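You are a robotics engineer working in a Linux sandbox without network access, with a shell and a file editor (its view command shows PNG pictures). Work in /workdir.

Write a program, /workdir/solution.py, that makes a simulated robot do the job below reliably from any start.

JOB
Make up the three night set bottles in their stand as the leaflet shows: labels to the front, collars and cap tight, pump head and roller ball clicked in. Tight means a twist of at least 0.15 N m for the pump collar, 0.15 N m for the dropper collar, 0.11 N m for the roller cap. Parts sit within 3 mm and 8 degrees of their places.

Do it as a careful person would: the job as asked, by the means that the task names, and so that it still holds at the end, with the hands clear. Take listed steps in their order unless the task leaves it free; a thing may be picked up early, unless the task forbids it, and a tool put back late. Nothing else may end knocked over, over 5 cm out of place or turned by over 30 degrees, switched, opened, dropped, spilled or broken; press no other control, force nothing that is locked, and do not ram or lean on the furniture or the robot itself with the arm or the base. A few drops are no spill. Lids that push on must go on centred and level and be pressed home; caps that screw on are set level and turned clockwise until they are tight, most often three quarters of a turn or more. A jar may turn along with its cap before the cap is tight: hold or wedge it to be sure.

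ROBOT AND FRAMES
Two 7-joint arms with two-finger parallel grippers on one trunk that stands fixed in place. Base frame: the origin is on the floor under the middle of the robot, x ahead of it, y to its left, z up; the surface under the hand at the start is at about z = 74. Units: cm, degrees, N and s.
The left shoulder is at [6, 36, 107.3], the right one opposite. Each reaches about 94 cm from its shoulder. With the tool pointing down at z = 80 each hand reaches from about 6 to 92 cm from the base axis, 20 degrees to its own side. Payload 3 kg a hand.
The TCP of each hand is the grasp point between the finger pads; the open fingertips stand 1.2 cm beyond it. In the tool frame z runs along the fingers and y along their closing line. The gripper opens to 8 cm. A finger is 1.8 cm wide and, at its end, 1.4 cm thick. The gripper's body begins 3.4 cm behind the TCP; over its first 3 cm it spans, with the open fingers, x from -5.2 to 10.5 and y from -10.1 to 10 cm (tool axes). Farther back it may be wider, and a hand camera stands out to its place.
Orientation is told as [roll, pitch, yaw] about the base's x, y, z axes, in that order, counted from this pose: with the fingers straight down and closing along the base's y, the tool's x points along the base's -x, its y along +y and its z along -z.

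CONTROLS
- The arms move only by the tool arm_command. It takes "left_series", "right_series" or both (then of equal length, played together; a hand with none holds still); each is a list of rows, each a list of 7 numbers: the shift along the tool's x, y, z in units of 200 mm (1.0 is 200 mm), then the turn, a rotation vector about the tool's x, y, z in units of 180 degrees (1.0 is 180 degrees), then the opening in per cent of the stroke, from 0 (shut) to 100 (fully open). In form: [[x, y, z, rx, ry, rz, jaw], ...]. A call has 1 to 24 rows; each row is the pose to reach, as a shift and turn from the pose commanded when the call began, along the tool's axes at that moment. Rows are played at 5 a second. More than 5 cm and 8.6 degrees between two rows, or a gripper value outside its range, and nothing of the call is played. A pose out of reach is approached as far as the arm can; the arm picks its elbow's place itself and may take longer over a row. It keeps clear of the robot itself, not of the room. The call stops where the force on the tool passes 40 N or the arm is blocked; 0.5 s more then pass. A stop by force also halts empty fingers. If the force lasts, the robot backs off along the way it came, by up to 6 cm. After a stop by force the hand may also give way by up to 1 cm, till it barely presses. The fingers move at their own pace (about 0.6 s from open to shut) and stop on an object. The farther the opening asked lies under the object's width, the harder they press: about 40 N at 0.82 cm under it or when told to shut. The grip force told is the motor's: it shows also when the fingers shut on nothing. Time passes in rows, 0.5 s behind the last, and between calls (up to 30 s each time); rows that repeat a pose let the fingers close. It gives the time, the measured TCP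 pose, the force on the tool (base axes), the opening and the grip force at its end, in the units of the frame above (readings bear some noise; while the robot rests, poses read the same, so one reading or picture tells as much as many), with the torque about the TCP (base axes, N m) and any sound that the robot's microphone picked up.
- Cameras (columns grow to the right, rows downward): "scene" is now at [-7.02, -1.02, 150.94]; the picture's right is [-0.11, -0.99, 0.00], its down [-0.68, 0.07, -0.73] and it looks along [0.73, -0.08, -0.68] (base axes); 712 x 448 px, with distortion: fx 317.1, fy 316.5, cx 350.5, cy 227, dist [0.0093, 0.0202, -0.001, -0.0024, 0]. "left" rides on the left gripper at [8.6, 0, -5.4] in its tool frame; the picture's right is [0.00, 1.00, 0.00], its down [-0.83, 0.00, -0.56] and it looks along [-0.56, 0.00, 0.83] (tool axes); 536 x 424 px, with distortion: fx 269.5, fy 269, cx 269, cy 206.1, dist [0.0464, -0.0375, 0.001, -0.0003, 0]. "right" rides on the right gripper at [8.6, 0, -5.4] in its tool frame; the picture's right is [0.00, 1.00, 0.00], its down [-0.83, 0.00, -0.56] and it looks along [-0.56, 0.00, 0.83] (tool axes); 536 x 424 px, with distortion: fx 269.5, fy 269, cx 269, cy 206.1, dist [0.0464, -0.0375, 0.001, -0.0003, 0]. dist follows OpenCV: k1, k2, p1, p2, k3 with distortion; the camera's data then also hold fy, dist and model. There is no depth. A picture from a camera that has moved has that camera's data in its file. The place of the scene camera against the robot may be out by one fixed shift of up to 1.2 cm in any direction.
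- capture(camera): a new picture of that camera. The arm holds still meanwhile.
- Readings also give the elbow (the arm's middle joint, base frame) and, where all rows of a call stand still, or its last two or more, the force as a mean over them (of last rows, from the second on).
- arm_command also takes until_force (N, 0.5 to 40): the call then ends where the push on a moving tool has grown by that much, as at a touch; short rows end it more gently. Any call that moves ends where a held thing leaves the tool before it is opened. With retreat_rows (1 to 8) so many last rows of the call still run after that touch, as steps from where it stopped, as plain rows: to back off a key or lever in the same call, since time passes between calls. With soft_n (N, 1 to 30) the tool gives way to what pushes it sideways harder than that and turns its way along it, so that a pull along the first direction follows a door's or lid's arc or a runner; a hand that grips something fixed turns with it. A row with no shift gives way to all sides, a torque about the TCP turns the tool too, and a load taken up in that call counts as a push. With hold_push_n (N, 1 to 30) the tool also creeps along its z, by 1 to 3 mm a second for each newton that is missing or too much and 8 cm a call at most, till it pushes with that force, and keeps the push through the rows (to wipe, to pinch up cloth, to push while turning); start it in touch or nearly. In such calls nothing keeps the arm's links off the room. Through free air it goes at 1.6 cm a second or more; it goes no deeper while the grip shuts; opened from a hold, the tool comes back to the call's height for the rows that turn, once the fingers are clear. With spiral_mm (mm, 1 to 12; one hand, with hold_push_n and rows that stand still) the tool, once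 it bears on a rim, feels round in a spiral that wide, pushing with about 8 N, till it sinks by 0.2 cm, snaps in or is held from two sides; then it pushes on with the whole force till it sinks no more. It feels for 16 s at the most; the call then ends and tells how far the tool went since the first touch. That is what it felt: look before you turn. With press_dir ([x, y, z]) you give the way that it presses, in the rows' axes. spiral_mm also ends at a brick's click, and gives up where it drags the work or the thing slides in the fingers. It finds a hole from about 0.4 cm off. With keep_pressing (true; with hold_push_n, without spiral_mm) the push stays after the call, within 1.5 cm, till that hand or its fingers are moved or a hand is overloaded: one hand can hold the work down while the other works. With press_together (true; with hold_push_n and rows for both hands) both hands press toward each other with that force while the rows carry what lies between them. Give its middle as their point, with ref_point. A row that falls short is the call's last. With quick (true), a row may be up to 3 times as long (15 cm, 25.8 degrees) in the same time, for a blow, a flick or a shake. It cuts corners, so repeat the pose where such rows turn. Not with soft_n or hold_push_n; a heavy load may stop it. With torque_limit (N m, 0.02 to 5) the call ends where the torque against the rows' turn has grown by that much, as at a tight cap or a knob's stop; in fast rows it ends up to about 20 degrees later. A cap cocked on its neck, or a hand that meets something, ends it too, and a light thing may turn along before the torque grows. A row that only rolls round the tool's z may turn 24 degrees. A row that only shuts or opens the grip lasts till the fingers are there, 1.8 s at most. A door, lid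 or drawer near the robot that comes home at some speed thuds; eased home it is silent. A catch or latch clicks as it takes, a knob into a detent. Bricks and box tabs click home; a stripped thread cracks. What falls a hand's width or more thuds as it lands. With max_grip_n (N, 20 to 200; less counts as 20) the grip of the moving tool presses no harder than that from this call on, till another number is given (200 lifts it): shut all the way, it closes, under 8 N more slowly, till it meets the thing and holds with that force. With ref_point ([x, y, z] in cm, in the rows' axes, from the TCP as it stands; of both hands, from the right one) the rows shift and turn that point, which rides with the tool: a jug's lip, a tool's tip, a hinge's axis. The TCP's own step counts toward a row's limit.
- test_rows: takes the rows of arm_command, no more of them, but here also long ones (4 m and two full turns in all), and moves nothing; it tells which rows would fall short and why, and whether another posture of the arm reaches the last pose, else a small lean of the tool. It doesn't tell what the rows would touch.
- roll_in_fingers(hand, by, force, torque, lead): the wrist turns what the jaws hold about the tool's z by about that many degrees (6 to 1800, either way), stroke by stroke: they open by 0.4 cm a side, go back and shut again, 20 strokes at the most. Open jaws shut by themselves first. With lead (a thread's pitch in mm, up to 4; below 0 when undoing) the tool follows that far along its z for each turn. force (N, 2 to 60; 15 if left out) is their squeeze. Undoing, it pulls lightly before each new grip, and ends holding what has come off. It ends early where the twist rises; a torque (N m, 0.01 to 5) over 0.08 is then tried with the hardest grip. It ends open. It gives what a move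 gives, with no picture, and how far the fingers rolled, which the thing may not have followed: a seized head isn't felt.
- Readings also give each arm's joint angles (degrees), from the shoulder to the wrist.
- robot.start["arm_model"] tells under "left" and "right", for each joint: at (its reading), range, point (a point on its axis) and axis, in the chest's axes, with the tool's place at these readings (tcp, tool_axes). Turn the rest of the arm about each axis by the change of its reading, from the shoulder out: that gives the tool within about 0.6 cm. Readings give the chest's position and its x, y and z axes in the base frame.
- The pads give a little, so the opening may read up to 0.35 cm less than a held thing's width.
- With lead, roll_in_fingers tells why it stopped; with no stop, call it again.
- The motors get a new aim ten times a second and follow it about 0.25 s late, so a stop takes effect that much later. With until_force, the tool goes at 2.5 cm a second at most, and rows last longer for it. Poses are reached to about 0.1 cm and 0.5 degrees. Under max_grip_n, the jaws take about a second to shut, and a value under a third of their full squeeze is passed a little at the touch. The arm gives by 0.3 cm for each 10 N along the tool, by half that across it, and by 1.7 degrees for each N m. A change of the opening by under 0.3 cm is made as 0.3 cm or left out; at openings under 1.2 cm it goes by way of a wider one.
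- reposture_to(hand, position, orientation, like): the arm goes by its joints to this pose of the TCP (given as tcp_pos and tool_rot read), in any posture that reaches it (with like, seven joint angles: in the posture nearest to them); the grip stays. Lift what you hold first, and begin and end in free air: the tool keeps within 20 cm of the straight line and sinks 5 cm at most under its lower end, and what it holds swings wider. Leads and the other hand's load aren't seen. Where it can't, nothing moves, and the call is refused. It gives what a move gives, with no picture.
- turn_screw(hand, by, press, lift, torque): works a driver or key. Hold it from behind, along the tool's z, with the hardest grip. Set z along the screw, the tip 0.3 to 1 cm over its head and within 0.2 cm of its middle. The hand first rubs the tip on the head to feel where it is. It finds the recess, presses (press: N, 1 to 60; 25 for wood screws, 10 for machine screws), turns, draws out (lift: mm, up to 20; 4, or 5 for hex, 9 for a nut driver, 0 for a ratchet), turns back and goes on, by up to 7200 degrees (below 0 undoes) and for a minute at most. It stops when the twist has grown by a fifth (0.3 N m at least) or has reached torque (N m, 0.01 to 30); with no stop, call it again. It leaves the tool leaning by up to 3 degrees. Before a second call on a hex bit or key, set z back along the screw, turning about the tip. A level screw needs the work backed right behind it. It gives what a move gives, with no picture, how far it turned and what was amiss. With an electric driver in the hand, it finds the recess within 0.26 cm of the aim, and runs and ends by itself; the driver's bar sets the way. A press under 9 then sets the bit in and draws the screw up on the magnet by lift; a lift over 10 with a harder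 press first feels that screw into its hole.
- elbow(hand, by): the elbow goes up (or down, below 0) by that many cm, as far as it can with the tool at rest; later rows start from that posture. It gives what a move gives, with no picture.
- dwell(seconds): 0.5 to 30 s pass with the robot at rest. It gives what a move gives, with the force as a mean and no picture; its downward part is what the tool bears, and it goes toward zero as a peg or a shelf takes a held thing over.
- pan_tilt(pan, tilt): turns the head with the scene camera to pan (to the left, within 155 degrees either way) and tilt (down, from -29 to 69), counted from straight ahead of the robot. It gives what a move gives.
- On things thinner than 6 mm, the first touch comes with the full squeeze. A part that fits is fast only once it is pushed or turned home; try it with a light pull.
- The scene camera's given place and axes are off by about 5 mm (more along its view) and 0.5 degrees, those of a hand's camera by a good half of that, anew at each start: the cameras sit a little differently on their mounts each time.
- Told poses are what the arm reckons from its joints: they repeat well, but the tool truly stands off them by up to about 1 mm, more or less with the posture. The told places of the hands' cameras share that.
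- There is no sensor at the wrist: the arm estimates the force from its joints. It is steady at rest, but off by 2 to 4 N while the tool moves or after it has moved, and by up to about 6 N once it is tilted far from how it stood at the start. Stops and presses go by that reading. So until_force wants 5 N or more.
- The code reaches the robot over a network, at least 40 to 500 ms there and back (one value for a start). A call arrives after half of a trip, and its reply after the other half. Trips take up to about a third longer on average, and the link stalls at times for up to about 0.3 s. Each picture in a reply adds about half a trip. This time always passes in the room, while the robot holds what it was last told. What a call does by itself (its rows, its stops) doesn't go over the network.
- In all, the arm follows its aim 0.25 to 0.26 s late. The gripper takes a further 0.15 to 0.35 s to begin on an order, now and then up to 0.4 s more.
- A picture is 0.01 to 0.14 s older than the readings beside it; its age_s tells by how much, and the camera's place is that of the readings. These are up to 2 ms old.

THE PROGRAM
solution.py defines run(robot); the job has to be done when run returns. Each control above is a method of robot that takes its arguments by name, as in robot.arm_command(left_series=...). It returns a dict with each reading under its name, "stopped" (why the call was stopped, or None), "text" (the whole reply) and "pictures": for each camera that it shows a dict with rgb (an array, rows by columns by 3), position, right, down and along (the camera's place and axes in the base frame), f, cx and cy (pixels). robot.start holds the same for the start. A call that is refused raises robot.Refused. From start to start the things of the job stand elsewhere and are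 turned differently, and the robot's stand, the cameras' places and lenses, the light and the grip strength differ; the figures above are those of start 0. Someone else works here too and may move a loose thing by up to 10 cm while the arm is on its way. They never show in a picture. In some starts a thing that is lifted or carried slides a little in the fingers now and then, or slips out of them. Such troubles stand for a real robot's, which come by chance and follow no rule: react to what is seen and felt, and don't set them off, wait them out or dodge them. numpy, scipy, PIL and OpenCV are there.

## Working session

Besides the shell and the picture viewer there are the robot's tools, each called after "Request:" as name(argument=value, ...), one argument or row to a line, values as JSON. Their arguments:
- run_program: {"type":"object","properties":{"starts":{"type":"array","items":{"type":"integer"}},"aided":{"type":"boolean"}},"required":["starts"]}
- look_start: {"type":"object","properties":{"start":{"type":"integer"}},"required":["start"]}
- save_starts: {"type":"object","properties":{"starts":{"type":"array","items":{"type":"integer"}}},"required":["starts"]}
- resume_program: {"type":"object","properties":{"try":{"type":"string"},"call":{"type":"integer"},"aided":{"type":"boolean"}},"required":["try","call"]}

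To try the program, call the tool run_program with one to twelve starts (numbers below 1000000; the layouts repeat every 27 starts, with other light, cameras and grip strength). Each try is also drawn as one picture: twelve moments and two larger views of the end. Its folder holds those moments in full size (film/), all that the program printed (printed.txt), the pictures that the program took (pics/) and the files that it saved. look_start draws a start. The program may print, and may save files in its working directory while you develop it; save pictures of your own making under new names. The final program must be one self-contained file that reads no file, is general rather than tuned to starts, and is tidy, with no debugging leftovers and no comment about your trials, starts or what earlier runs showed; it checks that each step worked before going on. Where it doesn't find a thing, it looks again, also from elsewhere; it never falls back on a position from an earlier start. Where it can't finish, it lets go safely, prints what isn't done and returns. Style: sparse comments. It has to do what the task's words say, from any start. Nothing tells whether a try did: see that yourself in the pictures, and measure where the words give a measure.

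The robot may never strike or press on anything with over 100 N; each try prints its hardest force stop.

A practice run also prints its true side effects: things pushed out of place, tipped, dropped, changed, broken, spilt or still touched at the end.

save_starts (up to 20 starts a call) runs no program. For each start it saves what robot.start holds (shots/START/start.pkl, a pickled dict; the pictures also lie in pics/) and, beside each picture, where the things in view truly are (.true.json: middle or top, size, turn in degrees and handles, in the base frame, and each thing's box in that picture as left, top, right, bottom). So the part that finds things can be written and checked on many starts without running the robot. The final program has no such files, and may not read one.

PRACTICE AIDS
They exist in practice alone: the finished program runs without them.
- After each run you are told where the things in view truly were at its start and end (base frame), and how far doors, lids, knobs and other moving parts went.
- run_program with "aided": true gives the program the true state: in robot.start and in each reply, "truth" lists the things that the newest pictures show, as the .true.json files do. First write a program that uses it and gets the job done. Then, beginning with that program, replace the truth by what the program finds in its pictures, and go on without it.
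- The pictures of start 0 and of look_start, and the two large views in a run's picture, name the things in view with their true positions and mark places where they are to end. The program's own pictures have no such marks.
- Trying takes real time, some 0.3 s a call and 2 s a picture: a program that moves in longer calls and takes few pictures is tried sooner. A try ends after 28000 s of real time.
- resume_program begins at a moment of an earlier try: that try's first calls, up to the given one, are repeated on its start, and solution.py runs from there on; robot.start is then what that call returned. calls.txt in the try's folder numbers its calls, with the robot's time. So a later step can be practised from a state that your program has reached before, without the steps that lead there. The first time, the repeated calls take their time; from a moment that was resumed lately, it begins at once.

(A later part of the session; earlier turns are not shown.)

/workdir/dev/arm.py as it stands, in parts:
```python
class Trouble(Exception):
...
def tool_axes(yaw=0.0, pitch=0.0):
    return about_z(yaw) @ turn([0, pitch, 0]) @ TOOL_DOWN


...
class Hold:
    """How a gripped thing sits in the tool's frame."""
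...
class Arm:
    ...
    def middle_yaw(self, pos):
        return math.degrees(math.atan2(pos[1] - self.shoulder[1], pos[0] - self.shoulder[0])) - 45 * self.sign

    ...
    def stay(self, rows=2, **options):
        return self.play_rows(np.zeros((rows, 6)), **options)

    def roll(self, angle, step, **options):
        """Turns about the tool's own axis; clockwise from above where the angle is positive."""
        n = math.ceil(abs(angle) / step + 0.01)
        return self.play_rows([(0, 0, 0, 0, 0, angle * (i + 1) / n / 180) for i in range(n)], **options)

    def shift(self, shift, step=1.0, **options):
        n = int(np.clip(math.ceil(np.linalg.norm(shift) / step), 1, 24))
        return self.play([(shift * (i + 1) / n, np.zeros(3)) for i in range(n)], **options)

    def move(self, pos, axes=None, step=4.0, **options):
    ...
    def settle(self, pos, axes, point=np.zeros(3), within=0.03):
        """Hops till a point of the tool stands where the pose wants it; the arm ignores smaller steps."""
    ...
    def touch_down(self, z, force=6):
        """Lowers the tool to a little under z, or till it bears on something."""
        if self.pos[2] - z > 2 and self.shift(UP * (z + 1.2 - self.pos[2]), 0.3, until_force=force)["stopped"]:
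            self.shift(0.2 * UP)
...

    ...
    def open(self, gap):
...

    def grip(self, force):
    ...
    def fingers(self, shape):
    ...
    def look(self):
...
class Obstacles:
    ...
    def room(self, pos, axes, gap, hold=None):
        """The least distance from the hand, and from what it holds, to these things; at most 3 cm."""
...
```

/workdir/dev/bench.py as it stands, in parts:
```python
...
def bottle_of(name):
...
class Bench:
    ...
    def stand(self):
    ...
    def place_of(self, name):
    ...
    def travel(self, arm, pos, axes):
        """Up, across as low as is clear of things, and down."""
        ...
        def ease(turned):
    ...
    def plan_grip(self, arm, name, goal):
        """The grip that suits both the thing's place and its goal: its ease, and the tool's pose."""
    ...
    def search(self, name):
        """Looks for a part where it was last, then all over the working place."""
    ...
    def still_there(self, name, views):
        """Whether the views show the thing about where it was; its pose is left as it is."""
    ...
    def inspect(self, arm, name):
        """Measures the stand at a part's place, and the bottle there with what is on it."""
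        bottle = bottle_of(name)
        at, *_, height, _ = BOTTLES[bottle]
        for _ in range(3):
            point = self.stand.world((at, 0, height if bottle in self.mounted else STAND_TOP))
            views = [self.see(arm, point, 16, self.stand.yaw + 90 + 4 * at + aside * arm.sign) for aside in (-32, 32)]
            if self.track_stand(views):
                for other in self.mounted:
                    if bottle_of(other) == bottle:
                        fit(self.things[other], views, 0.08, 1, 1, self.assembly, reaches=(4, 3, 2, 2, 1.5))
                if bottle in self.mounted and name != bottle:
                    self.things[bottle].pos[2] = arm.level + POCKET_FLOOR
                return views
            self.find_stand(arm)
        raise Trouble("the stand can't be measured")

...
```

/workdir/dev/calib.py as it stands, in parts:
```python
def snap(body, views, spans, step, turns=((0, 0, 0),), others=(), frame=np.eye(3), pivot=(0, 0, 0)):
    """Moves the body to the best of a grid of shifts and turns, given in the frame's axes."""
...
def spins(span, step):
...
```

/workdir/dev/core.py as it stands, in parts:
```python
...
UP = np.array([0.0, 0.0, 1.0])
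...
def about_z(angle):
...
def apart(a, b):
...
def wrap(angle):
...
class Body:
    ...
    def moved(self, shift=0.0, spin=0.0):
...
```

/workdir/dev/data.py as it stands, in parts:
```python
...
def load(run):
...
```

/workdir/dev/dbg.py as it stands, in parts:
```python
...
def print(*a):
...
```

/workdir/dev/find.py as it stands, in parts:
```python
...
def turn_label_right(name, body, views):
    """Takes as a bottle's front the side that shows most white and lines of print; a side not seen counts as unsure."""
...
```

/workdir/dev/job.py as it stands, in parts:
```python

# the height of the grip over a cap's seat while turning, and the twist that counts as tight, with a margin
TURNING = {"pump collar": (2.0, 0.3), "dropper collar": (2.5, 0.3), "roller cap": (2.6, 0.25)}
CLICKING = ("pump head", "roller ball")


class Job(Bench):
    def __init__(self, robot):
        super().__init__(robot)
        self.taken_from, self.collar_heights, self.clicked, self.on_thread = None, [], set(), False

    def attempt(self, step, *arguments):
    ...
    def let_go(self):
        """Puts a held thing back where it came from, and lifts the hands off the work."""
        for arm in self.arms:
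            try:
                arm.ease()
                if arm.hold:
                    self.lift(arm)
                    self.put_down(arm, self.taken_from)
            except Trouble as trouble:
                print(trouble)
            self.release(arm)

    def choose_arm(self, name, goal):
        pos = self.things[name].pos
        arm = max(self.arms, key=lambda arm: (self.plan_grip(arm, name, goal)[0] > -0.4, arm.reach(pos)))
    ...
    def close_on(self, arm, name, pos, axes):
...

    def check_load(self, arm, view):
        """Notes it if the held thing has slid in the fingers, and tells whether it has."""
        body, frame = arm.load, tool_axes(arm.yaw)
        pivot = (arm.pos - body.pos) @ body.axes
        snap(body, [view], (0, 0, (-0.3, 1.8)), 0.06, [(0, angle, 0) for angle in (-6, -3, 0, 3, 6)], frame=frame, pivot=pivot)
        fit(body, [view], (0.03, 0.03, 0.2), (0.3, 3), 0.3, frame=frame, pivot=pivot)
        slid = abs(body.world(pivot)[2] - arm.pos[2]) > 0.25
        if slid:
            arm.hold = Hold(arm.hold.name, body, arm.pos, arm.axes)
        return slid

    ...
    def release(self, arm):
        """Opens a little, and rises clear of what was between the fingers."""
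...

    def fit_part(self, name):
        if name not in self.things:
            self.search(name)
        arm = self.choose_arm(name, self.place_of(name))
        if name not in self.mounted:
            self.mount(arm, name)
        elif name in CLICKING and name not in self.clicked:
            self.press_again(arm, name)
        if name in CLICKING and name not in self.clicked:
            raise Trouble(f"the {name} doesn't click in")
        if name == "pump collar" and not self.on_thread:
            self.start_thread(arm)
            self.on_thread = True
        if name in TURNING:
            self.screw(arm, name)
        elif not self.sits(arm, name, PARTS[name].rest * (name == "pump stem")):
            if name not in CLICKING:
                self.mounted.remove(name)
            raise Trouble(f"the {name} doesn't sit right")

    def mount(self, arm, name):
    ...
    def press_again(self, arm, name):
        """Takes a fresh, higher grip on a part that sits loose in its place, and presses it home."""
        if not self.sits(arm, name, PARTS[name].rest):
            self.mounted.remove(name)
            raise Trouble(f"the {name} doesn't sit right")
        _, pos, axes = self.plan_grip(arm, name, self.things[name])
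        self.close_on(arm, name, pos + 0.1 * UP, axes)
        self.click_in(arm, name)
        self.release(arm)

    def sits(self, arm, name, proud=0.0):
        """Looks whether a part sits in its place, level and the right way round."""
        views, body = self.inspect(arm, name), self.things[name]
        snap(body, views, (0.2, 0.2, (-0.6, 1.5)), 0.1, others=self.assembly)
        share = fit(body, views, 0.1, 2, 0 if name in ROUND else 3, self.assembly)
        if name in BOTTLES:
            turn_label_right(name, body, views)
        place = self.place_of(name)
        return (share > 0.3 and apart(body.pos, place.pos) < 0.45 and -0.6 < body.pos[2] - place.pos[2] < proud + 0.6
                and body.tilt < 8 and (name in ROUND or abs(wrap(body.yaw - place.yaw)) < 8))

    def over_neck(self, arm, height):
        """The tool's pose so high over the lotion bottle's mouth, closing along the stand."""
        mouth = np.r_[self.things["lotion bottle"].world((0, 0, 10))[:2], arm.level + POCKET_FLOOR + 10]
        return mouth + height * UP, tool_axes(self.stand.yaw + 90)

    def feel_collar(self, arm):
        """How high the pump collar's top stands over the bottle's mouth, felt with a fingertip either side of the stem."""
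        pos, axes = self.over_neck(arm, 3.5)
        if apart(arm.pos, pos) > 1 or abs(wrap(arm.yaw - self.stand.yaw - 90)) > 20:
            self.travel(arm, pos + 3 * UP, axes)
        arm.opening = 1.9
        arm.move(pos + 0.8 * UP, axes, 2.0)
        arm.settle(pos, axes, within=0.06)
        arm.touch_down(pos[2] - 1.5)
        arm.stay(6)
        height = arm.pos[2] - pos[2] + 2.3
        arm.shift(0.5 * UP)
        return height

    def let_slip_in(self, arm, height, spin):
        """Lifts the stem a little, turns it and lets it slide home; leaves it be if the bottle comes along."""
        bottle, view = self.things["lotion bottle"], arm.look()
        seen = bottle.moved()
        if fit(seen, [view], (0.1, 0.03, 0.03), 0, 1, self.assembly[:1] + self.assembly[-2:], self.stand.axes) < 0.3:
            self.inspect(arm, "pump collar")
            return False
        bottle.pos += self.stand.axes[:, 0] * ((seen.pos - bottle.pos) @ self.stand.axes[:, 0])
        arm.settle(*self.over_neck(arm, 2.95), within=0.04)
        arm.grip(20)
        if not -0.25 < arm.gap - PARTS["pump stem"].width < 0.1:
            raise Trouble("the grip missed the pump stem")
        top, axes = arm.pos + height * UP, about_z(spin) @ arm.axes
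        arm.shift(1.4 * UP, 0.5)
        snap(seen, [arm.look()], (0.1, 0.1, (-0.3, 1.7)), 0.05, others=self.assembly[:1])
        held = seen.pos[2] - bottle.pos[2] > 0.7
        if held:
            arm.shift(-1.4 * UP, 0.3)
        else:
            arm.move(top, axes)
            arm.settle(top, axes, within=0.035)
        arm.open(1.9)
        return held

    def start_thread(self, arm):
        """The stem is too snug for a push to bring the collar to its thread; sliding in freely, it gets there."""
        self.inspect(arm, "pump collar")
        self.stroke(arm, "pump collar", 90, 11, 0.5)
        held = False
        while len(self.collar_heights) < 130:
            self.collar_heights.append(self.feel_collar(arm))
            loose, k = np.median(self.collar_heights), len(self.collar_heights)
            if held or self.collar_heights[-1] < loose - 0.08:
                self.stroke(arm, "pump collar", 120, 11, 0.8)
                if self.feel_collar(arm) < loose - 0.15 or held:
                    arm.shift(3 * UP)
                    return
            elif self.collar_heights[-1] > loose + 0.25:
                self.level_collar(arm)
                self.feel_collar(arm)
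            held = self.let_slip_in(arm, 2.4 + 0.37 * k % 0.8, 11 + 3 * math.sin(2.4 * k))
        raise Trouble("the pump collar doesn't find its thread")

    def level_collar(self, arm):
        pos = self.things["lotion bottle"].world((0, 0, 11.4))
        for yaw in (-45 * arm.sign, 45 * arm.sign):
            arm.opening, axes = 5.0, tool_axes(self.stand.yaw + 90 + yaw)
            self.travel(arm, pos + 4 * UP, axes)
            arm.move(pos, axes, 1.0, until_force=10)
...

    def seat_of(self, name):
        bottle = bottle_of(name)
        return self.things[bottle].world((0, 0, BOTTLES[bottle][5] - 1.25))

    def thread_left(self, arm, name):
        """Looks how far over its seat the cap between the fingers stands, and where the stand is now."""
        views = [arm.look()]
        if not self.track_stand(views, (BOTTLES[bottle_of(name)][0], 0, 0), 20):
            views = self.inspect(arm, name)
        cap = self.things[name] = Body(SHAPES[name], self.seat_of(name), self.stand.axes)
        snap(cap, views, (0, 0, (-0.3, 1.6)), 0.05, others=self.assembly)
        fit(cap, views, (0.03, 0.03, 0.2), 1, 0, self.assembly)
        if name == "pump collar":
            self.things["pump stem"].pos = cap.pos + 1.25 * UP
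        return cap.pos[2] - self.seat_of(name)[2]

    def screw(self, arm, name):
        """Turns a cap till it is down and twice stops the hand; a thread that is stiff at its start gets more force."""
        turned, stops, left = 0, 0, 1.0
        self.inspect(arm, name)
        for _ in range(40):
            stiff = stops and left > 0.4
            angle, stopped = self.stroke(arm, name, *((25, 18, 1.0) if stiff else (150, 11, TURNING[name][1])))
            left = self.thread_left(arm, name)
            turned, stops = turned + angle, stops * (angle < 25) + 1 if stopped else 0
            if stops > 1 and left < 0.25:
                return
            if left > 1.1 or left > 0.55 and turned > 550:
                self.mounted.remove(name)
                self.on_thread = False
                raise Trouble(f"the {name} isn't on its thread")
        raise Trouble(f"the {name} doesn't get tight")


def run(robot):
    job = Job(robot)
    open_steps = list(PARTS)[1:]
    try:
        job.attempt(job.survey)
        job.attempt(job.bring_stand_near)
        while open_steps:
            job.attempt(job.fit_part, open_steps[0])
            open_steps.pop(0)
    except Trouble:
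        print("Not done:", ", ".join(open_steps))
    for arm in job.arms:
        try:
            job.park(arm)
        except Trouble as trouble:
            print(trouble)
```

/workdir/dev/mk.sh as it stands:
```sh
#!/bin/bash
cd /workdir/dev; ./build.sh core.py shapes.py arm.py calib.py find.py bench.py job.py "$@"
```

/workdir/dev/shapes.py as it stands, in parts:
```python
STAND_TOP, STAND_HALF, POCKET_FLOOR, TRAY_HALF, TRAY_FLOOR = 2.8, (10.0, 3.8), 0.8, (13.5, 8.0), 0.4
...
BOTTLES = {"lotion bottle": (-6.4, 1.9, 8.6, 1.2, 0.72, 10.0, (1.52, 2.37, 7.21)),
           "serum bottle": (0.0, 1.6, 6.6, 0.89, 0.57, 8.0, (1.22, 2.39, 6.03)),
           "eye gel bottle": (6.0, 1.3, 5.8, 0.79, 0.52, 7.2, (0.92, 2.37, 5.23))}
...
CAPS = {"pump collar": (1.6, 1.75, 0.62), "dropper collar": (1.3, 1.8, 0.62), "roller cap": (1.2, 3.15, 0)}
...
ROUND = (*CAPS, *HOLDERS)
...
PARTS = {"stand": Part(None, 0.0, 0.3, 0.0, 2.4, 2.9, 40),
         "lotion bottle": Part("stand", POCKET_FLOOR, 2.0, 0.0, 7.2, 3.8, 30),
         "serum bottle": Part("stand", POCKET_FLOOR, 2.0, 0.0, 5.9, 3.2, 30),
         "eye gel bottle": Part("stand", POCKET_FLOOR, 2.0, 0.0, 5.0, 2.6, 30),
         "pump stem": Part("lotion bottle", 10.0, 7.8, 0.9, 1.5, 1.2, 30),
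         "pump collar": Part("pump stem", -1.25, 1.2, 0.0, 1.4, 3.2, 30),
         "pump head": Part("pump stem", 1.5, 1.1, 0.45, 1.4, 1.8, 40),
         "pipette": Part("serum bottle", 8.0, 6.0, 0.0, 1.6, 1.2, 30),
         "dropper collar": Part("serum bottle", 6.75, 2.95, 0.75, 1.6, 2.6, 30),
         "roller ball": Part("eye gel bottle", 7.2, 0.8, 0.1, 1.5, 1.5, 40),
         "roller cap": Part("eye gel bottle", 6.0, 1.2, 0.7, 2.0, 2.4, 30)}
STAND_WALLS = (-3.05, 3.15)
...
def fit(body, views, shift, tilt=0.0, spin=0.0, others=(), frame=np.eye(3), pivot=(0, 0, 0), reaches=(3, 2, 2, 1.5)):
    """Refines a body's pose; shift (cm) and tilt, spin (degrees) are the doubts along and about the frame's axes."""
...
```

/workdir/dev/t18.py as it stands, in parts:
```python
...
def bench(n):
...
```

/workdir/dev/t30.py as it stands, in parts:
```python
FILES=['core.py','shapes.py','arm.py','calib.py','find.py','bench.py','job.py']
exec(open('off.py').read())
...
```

View /workdir/m.png

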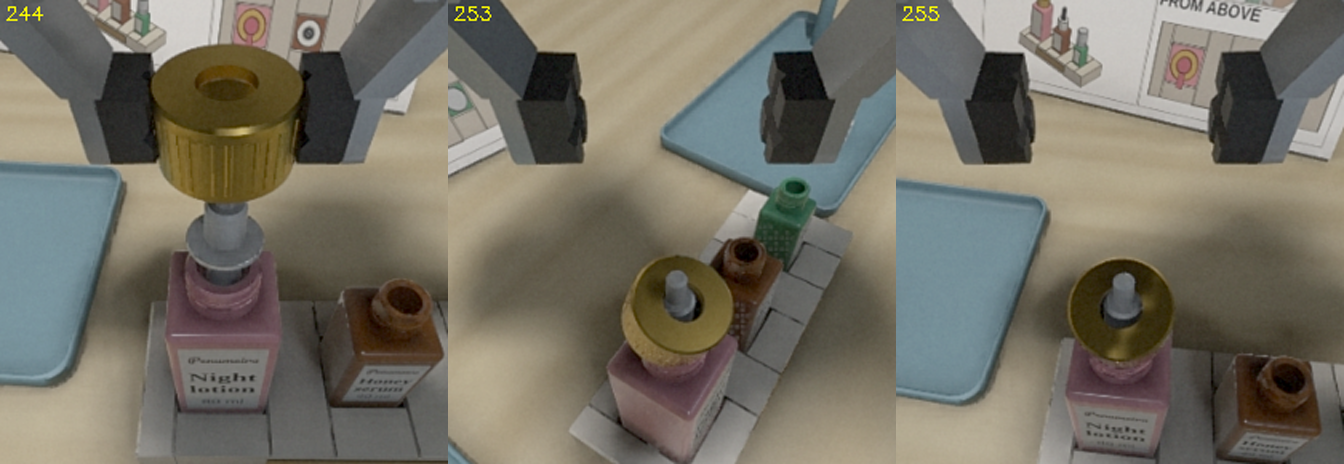

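```bash
cd /workdir/dev; cp job.py old/job_088.py; cp bench.py old/bench_088.py; python3 - <<'E'
import re
s=open('job.py').read()
def swap(a,b):
    global s
    assert s.count(a)==1,(s.count(a),a)
    s=s.replace(a,b)
def method(name,new):
    global s
    m=re.search(r"    def %s\(.*?(?=\n    def |\n\ndef )"%name,s,re.S); assert m,name
    s=s[:m.start()]+new.strip('\n')+'\n'+s[m.end():] if new else s[:m.start()]+s[m.end()+1:]
swap('''# the height of the grip over a cap's seat while turning, and the twist that counts as tight, with a margin
TURNING = {"pump collar": (2.0, 0.3), "dropper collar": (2.5, 0.3), "roller cap": (2.6, 0.25)}
''','''# the height of the grip over a cap's seat while turning
TURNING = {"pump collar": 2.0, "dropper collar": 2.5, "roller cap": 2.6}
# how far a thread turns, how high a loose cap or stem stands, and the twist that counts as tight, with a margin
THREAD, LOOSE, TIGHT = 900, 0.9, 0.32
''')
swap("self.taken_from, self.collar_heights, self.clicked, self.on_thread = None, [], set(), False","self.taken_from, self.clicked, self.turned = None, set(), 0")
method('check_load','''
    def check_load(self, arm, view):
        """Notes it if the held thing has slid down in the fingers."""
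        body = arm.load
        snap(body, [view], (0, 0, (-1.8, 0.3)), 0.06)
        fit(body, [view], (0.02, 0.02, 0.2))
        slide = arm.load.pos[2] - body.pos[2]
        if slide > 0.25:
            arm.hold = Hold(arm.hold.name, arm.load.moved(-slide * UP), arm.pos, arm.axes)
''')
method('fit_part','''
    def fit_part(self, name):
        if name not in self.things:
            self.search(name)
        arm = self.choose_arm(name, self.place_of(name))
        if name not in self.mounted:
            self.mount(arm, name)
        elif name in CLICKING and name not in self.clicked:
            self.press_again(arm, name)
        if name in CLICKING and name not in self.clicked:
            raise Trouble(f"the {name} doesn't click in")
        self.check_seat(arm, name, LOOSE * (name in (*CAPS, "pump stem")))
        if name == "pump collar" and not self.turned:
            self.start_thread(arm)
        if name in CAPS:
            self.screw(arm, name)
        if name == "pump collar":
            self.things["pump stem"] = self.place_of("pump stem")
''')
swap('''        self.release(arm)
        self.mounted.append(name)
''','''        self.release(arm)
        self.mounted.append(name)
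        self.turned = 0
''')
swap('''        if not self.sits(arm, name, PARTS[name].rest):
            self.mounted.remove(name)
            raise Trouble(f"the {name} doesn't sit right")
        _, pos''','''        self.check_seat(arm, name, PARTS[name].rest)
        _, pos''')
method('sits','''
    def sits(self, arm, name, proud=0.0):
        """Looks whether a part sits in its place, level and the right way round."""
        views, place = self.inspect(arm, name), self.seat_of(name)
        body = self.things[name] = place.moved()
        snap(body, views, (0.2, 0.2, (-0.3, 2.4)), 0.1, spins(0 if name in ROUND else 9, 3), self.assembly)
        share = fit(body, views, 0.1, 2, 0 if name in ROUND else 3, self.assembly)
        if name in BOTTLES:
            turn_label_right(name, body, views)
        if (share < 0.3 or apart(body.pos, place.pos) > 0.45 or body.pos[2] - place.pos[2] > proud + 0.6 or body.tilt > 8
                or name not in ROUND and abs(wrap(body.yaw - place.yaw)) > 8):
            return False
        if not proud:
            body.pos[2], body.axes = place.pos[2], about_z(body.yaw)
        return True

    def check_seat(self, arm, name, proud):
        """Levels a cap that sits askew; any other loose part that isn't in place is to be fitted anew."""
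        if self.sits(arm, name, proud):
            return
        if name in CAPS:
            self.level_cap(arm, name)
            if self.sits(arm, name, proud):
                return
        if name not in self.clicked and not (name in CAPS and self.turned):
            self.mounted.remove(name)
        raise Trouble(f"the {name} doesn't sit right")
''')
method('feel_collar','''
    def go_over_neck(self, arm):
        pos, axes = self.over_neck(arm, 4.3)
        if arm.opening > 2 or apart(arm.pos, pos) > 1:
            self.travel(arm, pos + 2 * UP, axes)
        arm.opening = 1.9
        arm.move(pos, axes, 2.0)

    def see_collar(self, arm):
        """Centres the lotion bottle's place by a look, and gives the height at which its collar seems to rest, if it shows."""
        self.go_over_neck(arm)
        views, bottle, along = [arm.look()], self.things["lotion bottle"], self.stand.axes[:, 0]
        seen = bottle.moved()
        if fit(seen, views, (0.1, 0.03, 0.03), 0, 1, [body for body in self.assembly if body is not bottle], self.stand.axes) < 0.3:
            return None
        bottle.pos += along * ((seen.pos - bottle.pos) @ along)
        collar = self.things["pump collar"] = self.seat_of("pump collar").moved(LOOSE * UP)
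        snap(collar, views, (0.1, 0.1, (-0.45, 0.55)), 0.05, others=self.assembly)
        return collar.pos[2] if fit(collar, views, 0.1, 3, 0, self.assembly) > 0.3 else None

    def feel_collar(self, arm):
        """The height of the pump collar, felt with a fingertip either side of the stem."""
        self.go_over_neck(arm)
        pos, axes = self.over_neck(arm, 3.5)
        arm.settle(pos, axes, within=0.06)
        arm.touch_down(pos[2] - 1.5)
        arm.stay(6)
        height = arm.pos[2]
        arm.shift(0.5 * UP)
        return height
''')
method('let_slip_in','''
    def let_slip_in(self, arm, height, spin):
        """Lifts the stem a little, turns it and lets it slide home; leaves it be if the bottle comes along, and tells so."""
        arm.settle(*self.over_neck(arm, 2.95), within=0.04)
        arm.grip(20)
        if not -0.25 < arm.gap - PARTS["pump stem"].width < 0.1:
            raise Trouble("the grip missed the pump stem")
        top, axes, bottle = arm.pos + height * UP, about_z(spin) @ arm.axes, self.things["lotion bottle"]
        arm.shift(1.4 * UP, 0.5)
        seen = bottle.moved()
        snap(seen, [arm.look()], (0.1, 0.1, (-0.3, 1.7)), 0.05, others=[self.stand])
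        held = seen.pos[2] - bottle.pos[2] > 0.7
        if held:
            arm.shift(-1.4 * UP, 0.3)
        else:
            arm.move(top, axes)
            arm.settle(top, axes, within=0.035)
        arm.open(1.9)
        return held
''')
method('start_thread','''
    def start_thread(self, arm):
        """The stem is too snug for a push to bring the collar to its thread; sliding in freely, it gets there in time.

        A touch wedges the stem askew, so the collar is felt only when it looks lower than usual."""
        name, seen, held = "pump collar", [], False
        self.stroke(arm, name, 90, 0.5)
        felt = [self.feel_collar(arm)]
        for k in range(70):
            height, loose = self.see_collar(arm), np.median(felt)
            if height is None:
                self.check_seat(arm, name, LOOSE)
            else:
                seen.append(height)
            if held or height is None or height < np.median(seen) - 0.06:
                felt.append(self.feel_collar(arm))
                if held or felt[-1] < loose - 0.08:
                    angle = self.stroke(arm, name, 120, 0.8)[0]
                    if self.feel_collar(arm) < loose - 0.15 or held:
                        self.turned = max(angle, 1)
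                        return
            held = self.let_slip_in(arm, 2.4 + 0.37 * k % 0.8, 11 + 3 * math.sin(2.4 * k))
        raise Trouble("the pump collar doesn't find its thread")
''')
method('level_collar','''
    def level_cap(self, arm, name):
        """Squeezes a cap lightly from two sides and sets it down again."""
        pos, gap = self.seat_of(name).pos + (TURNING[name] + 0.65) * UP, PARTS[name].width + 1.8
        first, last = self.sweep(arm, name, pos, gap)
        for yaw in (first, max(first - 90, last)):
            arm.opening = gap
            self.travel(arm, pos + 4.5 * UP, tool_axes(yaw))
            arm.move(pos, tool_axes(yaw), 1.0, until_force=10)
            arm.grip(20)
            arm.touch_down(pos[2] - 0.5)
            self.release(arm)
''')
method('sweep','''
    def sweep(self, arm, name, pos, gap):
        """The yaws between which the hand can turn a cap without meeting the other bottles."""
        obstacles, yaws = self.obstacles(arm, at=pos), arm.middle_yaw(pos) + np.arange(-135, 136, 5)
        rooms = np.array([obstacles.room(pos, tool_axes(yaw), gap) for yaw in yaws])
        for least in (0.25, 0.1):
            free = max(np.split(yaws, np.flatnonzero(rooms < least)), key=len)[2:-1]
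            if len(free) > 8:
                free = sorted(free, key=abs)[:31]
                return max(free), min(free)
        raise Trouble(f"there is no room to turn the {name}")
''')
method('stroke','''
    def stroke(self, arm, name, most, limit, press=11):
        """Turns a cap clockwise, bearing down so that the stand stays; gives the angle, and whether the twist ended it."""
        pos, gap = self.seat_of(name).pos + TURNING[name] * UP, PARTS[name].width + 1.0
        first, last = self.sweep(arm, name, pos, gap)
        arm.opening = gap
        if arm.pos[2] > pos[2] + 1 or apart(arm.pos, pos) > 0.5:
            self.travel(arm, pos + 4.5 * UP, tool_axes(first))
            arm.move(pos + 0.3 * UP, tool_axes(first), 1.0, until_force=10)
        else:
            arm.roll(arm.yaw - first, 20)
        arm.settle(pos, tool_axes(first), within=0.04)
        arm.grip(33)
        if not -0.4 < arm.gap - PARTS[name].width < 0.2:
            raise Trouble(f"the grip missed the {name}")
        arm.shift(-press / 16 * UP, 0.3)
        stopped = arm.roll(min(most, first - last), 7 if most > 70 else 3, torque_limit=limit)["stopped"]
        angle = first - arm.yaw
        arm.ease()
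        arm.open(gap)
        return angle, bool(stopped)
''')
method('seat_of','''
    def seat_of(self, name):
        """A part's final pose; that of the pump collar counts from the bottle, since its stem stands proud at first."""
        if name == "pump collar":
            return self.place_of("pump stem").moved(PARTS[name].seat * UP)
        return self.place_of(name)
''')
method('thread_left','''
    def turn_home(self, arm, name):
        """Turns a cap, slowly near the thread's end, and tells whether it came to stop the hand twice running."""
        stops = 0
        while stops < 2 and self.turned < 1.5 * THREAD:
            far = THREAD - 40 - self.turned
            angle, stopped = self.stroke(arm, name, 70 if stops or far < 70 else min(far, 150), TIGHT)
            self.turned += angle
            stops = stops * (angle < 25) + 1 if stopped else 0
            if stops < 2 and not self.still_there("stand", [arm.look()]):
                self.inspect(arm, name)
        return stops > 1
''')
method('screw','''
    def screw(self, arm, name):
        """Tightens a cap and looks that it is down; a thread that is stiff at its start gets more force."""
        for _ in range(4):
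            stopped = self.turn_home(arm, name)
            self.check_seat(arm, name, LOOSE)
            if self.things[name].pos[2] - self.seat_of(name).pos[2] < (0.55 if stopped and self.turned > 0.7 * THREAD else 0.3):
                return
            if not stopped:
                break
            self.turned += self.stroke(arm, name, 25, 1.0, 18)[0]
        self.turned = 0
        raise Trouble(f"the {name} doesn't screw down")

    def true_nozzle(self):
        """The stem goes on settling under its tight collar and takes the head along; this turns it to the front again."""
        name = "pump head"
        arm = self.choose_arm(name, self.place_of(name))
        for _ in range(4):
            self.sits(arm, name)
            askew = wrap(self.things[name].yaw - self.stand.yaw)
            if abs(askew) < 3:
                return
            self.close_on(arm, name, *self.plan_grip(arm, name, self.things[name])[1:])
            arm.hold = None
            arm.roll(askew, 1.5)
            self.release(arm)
        raise Trouble("the nozzle doesn't stay to the front")
''')
swap('''    open_steps = list(PARTS)[1:]
    try:
        job.attempt(job.survey)
        job.attempt(job.bring_stand_near)
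        while open_steps:
            job.attempt(job.fit_part, open_steps[0])
            open_steps.pop(0)
    except Trouble:
        print("Not done:", ", ".join(open_steps))
''','''    open_parts = list(PARTS)[1:]
    try:
        job.attempt(job.survey)
        job.attempt(job.bring_stand_near)
        while open_parts:
            job.attempt(job.fit_part, open_parts[0])
            open_parts.pop(0)
        job.attempt(job.true_nozzle)
    except Trouble:
        print("Not done:", ", ".join(open_parts) or "turning the nozzle to the front")
''')
open('job.py','w').write(s)
s=open('bench.py').read()
swap('''                for other in self.mounted:
                    if bottle_of(other) == bottle:
                        fit(self.things[other], views, 0.08, 1, 1, self.assembly, reaches=(4, 3, 2, 2, 1.5))
                if bottle in self.mounted and name != bottle:
                    self.things[bottle].pos[2] = arm.level + POCKET_FLOOR
                return views
''','''                if bottle in self.mounted:
                    body = self.things[bottle] = self.place_of(bottle)
                    fit(body, views, 0.06, 0, 1, self.assembly, reaches=(4, 3, 2, 2, 1.5))
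                    body.pos[2] = arm.level + POCKET_FLOOR
                if PARTS[name].base == "pump stem" and name not in self.mounted:
                    fit(self.things["pump stem"], views, 0.08, 1, 0, self.assembly, reaches=(4, 3, 2, 2, 1.5))
                return views
''')
open('bench.py','w').write(s)
s=open('shapes.py').read()
swap('1.4, 3.2, 30)','1.4, 3.2, 20)'); swap('1.6, 2.6, 30)','1.6, 2.6, 20)'); swap('2.0, 2.4, 30)','2.0, 2.4, 20)'); swap('7.2, 0.8, 0.1, 1.5','7.2, 0.8, 0.25, 1.5')
open('shapes.py','w').write(s)
E
grep -a -h -- "-- lower roller ball" ../runs/088*/log.txt | cut -c1-80; grep -a -h -- "-- check_load" ../runs/088*/log.txt ../runs/080*/log.txt | grep -a True | cut -c1-130; grep -a -c level_collar ../runs/088*/log.txt | tr '\n' ' '; cat lv.py
```

```text
[874] -- lower roller ball left -0.36 [-0.16  0.17 -0.36]
[908] -- lower roller ball left 0.02 [0.05 0.04 0.02]
[1151] -- lower roller ball left 0.15 [0.06 0.01 0.15]
[664] -- lower roller ball left 0.12 [0.04 0.01 0.12]
[1385] -- lower roller ball left 0.08 [0.09 0.03 0.08]
[1413] -- lower roller ball left 0.23 [0.09 0.02 0.23]
[170] -- check_load pump stem True [67.21  0.66 95.33] e[ 0.11 -0.04  0.13] tilt 3.5/0 fit[0.61]
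[1830] -- check_load roller ball True [68.89  1.06 86.16] e[-0.11 -0.04  0.26] tilt 1.2/0 fit[0.48]
[794] -- check_load roller ball True [72.42 -1.84 86.08] e[0.02 0.06 0.28] tilt 2.6/0 fit[0.39]
[874] -- check_load roller ball True [ 72.48 -32.1   75.11] e[-0.12  0.2  -0.29] tilt 9.7/1 fit[0.3]
[903] -- check_load roller ball True [72.73 -1.67 86.07] e[ 0.23  0.23 -0.03] tilt 6.4/8 fit[0.34]
[1295] -- check_load roller ball True [67.13 -9.98 86.23] e[-0.07 -0.08  0.33] tilt 2.5/0 fit[0.48]
[1385] -- check_load roller ball True [ 76.19 -42.14  75.48] e[-0.01 -0.04  0.08] tilt 3.4/0 fit[0.34]
[149] -- check_load eye gel bottle True [71.68 -2.47 76.88] e[-0.02 -0.47  0.38] eyaw 0.2 tilt 6.2/0 fit[0.52]
[714] -- check_load roller ball True [ 74.27 -42.97  79.33] e[ 0.17 -0.07  0.03] tilt 2.0/5 fit[0.58]
../runs/088_start54/log.txt:0 ../runs/088_start55/log.txt:0 ../runs/088_start56/log.txt:0 ../runs/088_start57/log.txt:0 ../runs/088_start58/log.txt:0 ../runs/088_start59/log.txt:0 ../runs/088_start60/log.txt:0 ../runs/088_start61/log.txt:0 ../runs/088_start62/log.txt:0 ../runs/088_start63/log.txt:0 ../runs/088_start64/log.txt:0 ../runs/088_start65/log.txt:0 import sys,pickle,glob,numpy as np,cv2
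from mont import mont
def loadv(run,n):
    p,st,side,mount,eye=pickle.load(open(f'{run}/v{n:04d}.pkl','rb')); p['rgb']=cv2.imdecode(p['rgb'],1); return p,st,side,mount,eye
if __name__=='__main__':
    import argparse
    a=argparse.ArgumentParser(); a.add_argument('run'); a.add_argument('n',nargs='+',type=int); a.add_argument('-c',type=int,default=4); a.add_argument('-s',type=float,default=1.5); a.add_argument('-g',type=float,default=.65); a.add_argument('--crop',type=int,nargs=4,default=[130,40,410,330]); a.add_argument('-o',default='/workdir/m.png')
    a=a.parse_args(); run=sorted(glob.glob('/workdir/runs/'+a.run+'*'))[0]; ims=[]
    for n in a.n:
        im=cv2.rotate(loadv(run,n)[0]['rgb'][...,::-1],cv2.ROTATE_180)[a.crop[1]:a.crop[3],a.crop[0]:a.crop[2]].copy(); cv2.putText(im,str(n),(3,12),0,.4,(0,255,255)); ims.append(im)
    mont(ims,a.o,a.c,a.s,gamma=a.g)
```

```bash
cd /workdir/dev
./mk.sh && echo built; grep -n "def " job.py | tr -s ' ' | tr '\n' ';' | cut -c1-2500; grep -n '"pump collar": Part\|"roller ball": Part' shapes.py; sed -n '/def inspect/,/def place_for_stand/p' bench.py
```

```text
built
11: def __init__(self, robot):;15: def attempt(self, step, *arguments):;25: def let_go(self):;37: def choose_arm(self, name, goal):;43: def close_on(self, arm, name, pos, axes):;56: def pick(self, arm, name, goal):;64: def lift(self, arm):;67: def check_load(self, arm, view):;76: def hover(self, arm, goal):;85: def lower(self, arm, goal, rest):;108: def release(self, arm):;121: def put_down(self, arm, goal):;126: def bring_stand_near(self):;144: def fit_part(self, name):;162: def mount(self, arm, name):;182: def click_in(self, arm, name):;190: def press_again(self, arm, name):;198: def sits(self, arm, name, proud=0.0):;213: def check_seat(self, arm, name, proud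):;225: def over_neck(self, arm, height):;230: def go_over_neck(self, arm):;237: def see_collar(self, arm):;249: def feel_collar(self, arm):;260: def let_slip_in(self, arm, height, spin):;279: def start_thread(self, arm):;302: def level_cap(self, arm, name):;314: def sweep(self, arm, name, pos, gap):;325: def stroke(self, arm, name, most, limit, press=11):;346: def seat_of(self, name):;352: def turn_home(self, arm, name):;364: def screw(self, arm, name):;377: def true_nozzle(self):;393:def run(robot):;
21:         "pump collar": Part("pump stem", -1.25, 1.2, 0.0, 1.4, 3.2, 20),
25:         "roller ball": Part("eye gel bottle", 7.2, 0.8, 0.25, 1.5, 1.5, 40),
    def inspect(self, arm, name):
        """Measures the stand at a part's place, and the bottle there with what is on it."""
        bottle = bottle_of(name)
        at, *_, height, _ = BOTTLES[bottle]
        for _ in range(3):
            point = self.stand.world((at, 0, height if bottle in self.mounted else STAND_TOP))
            views = [self.see(arm, point, 16, self.stand.yaw + 90 + 4 * at + aside * arm.sign) for aside in (-32, 32)]
            if self.track_stand(views):
                if bottle in self.mounted:
                    body = self.things[bottle] = self.place_of(bottle)
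                    fit(body, views, 0.06, 0, 1, self.assembly, reaches=(4, 3, 2, 2, 1.5))
                    body.pos[2] = arm.level + POCKET_FLOOR
                if PARTS[name].base == "pump stem" and name not in self.mounted:
                    fit(self.things["pump stem"], views, 0.08, 1, 0, self.assembly, reaches=(4, 3, 2, 2, 1.5))
                return views
            self.find_stand(arm)
        raise Trouble("the stand can't be measured")

    def place_for_stand(self, view):
```

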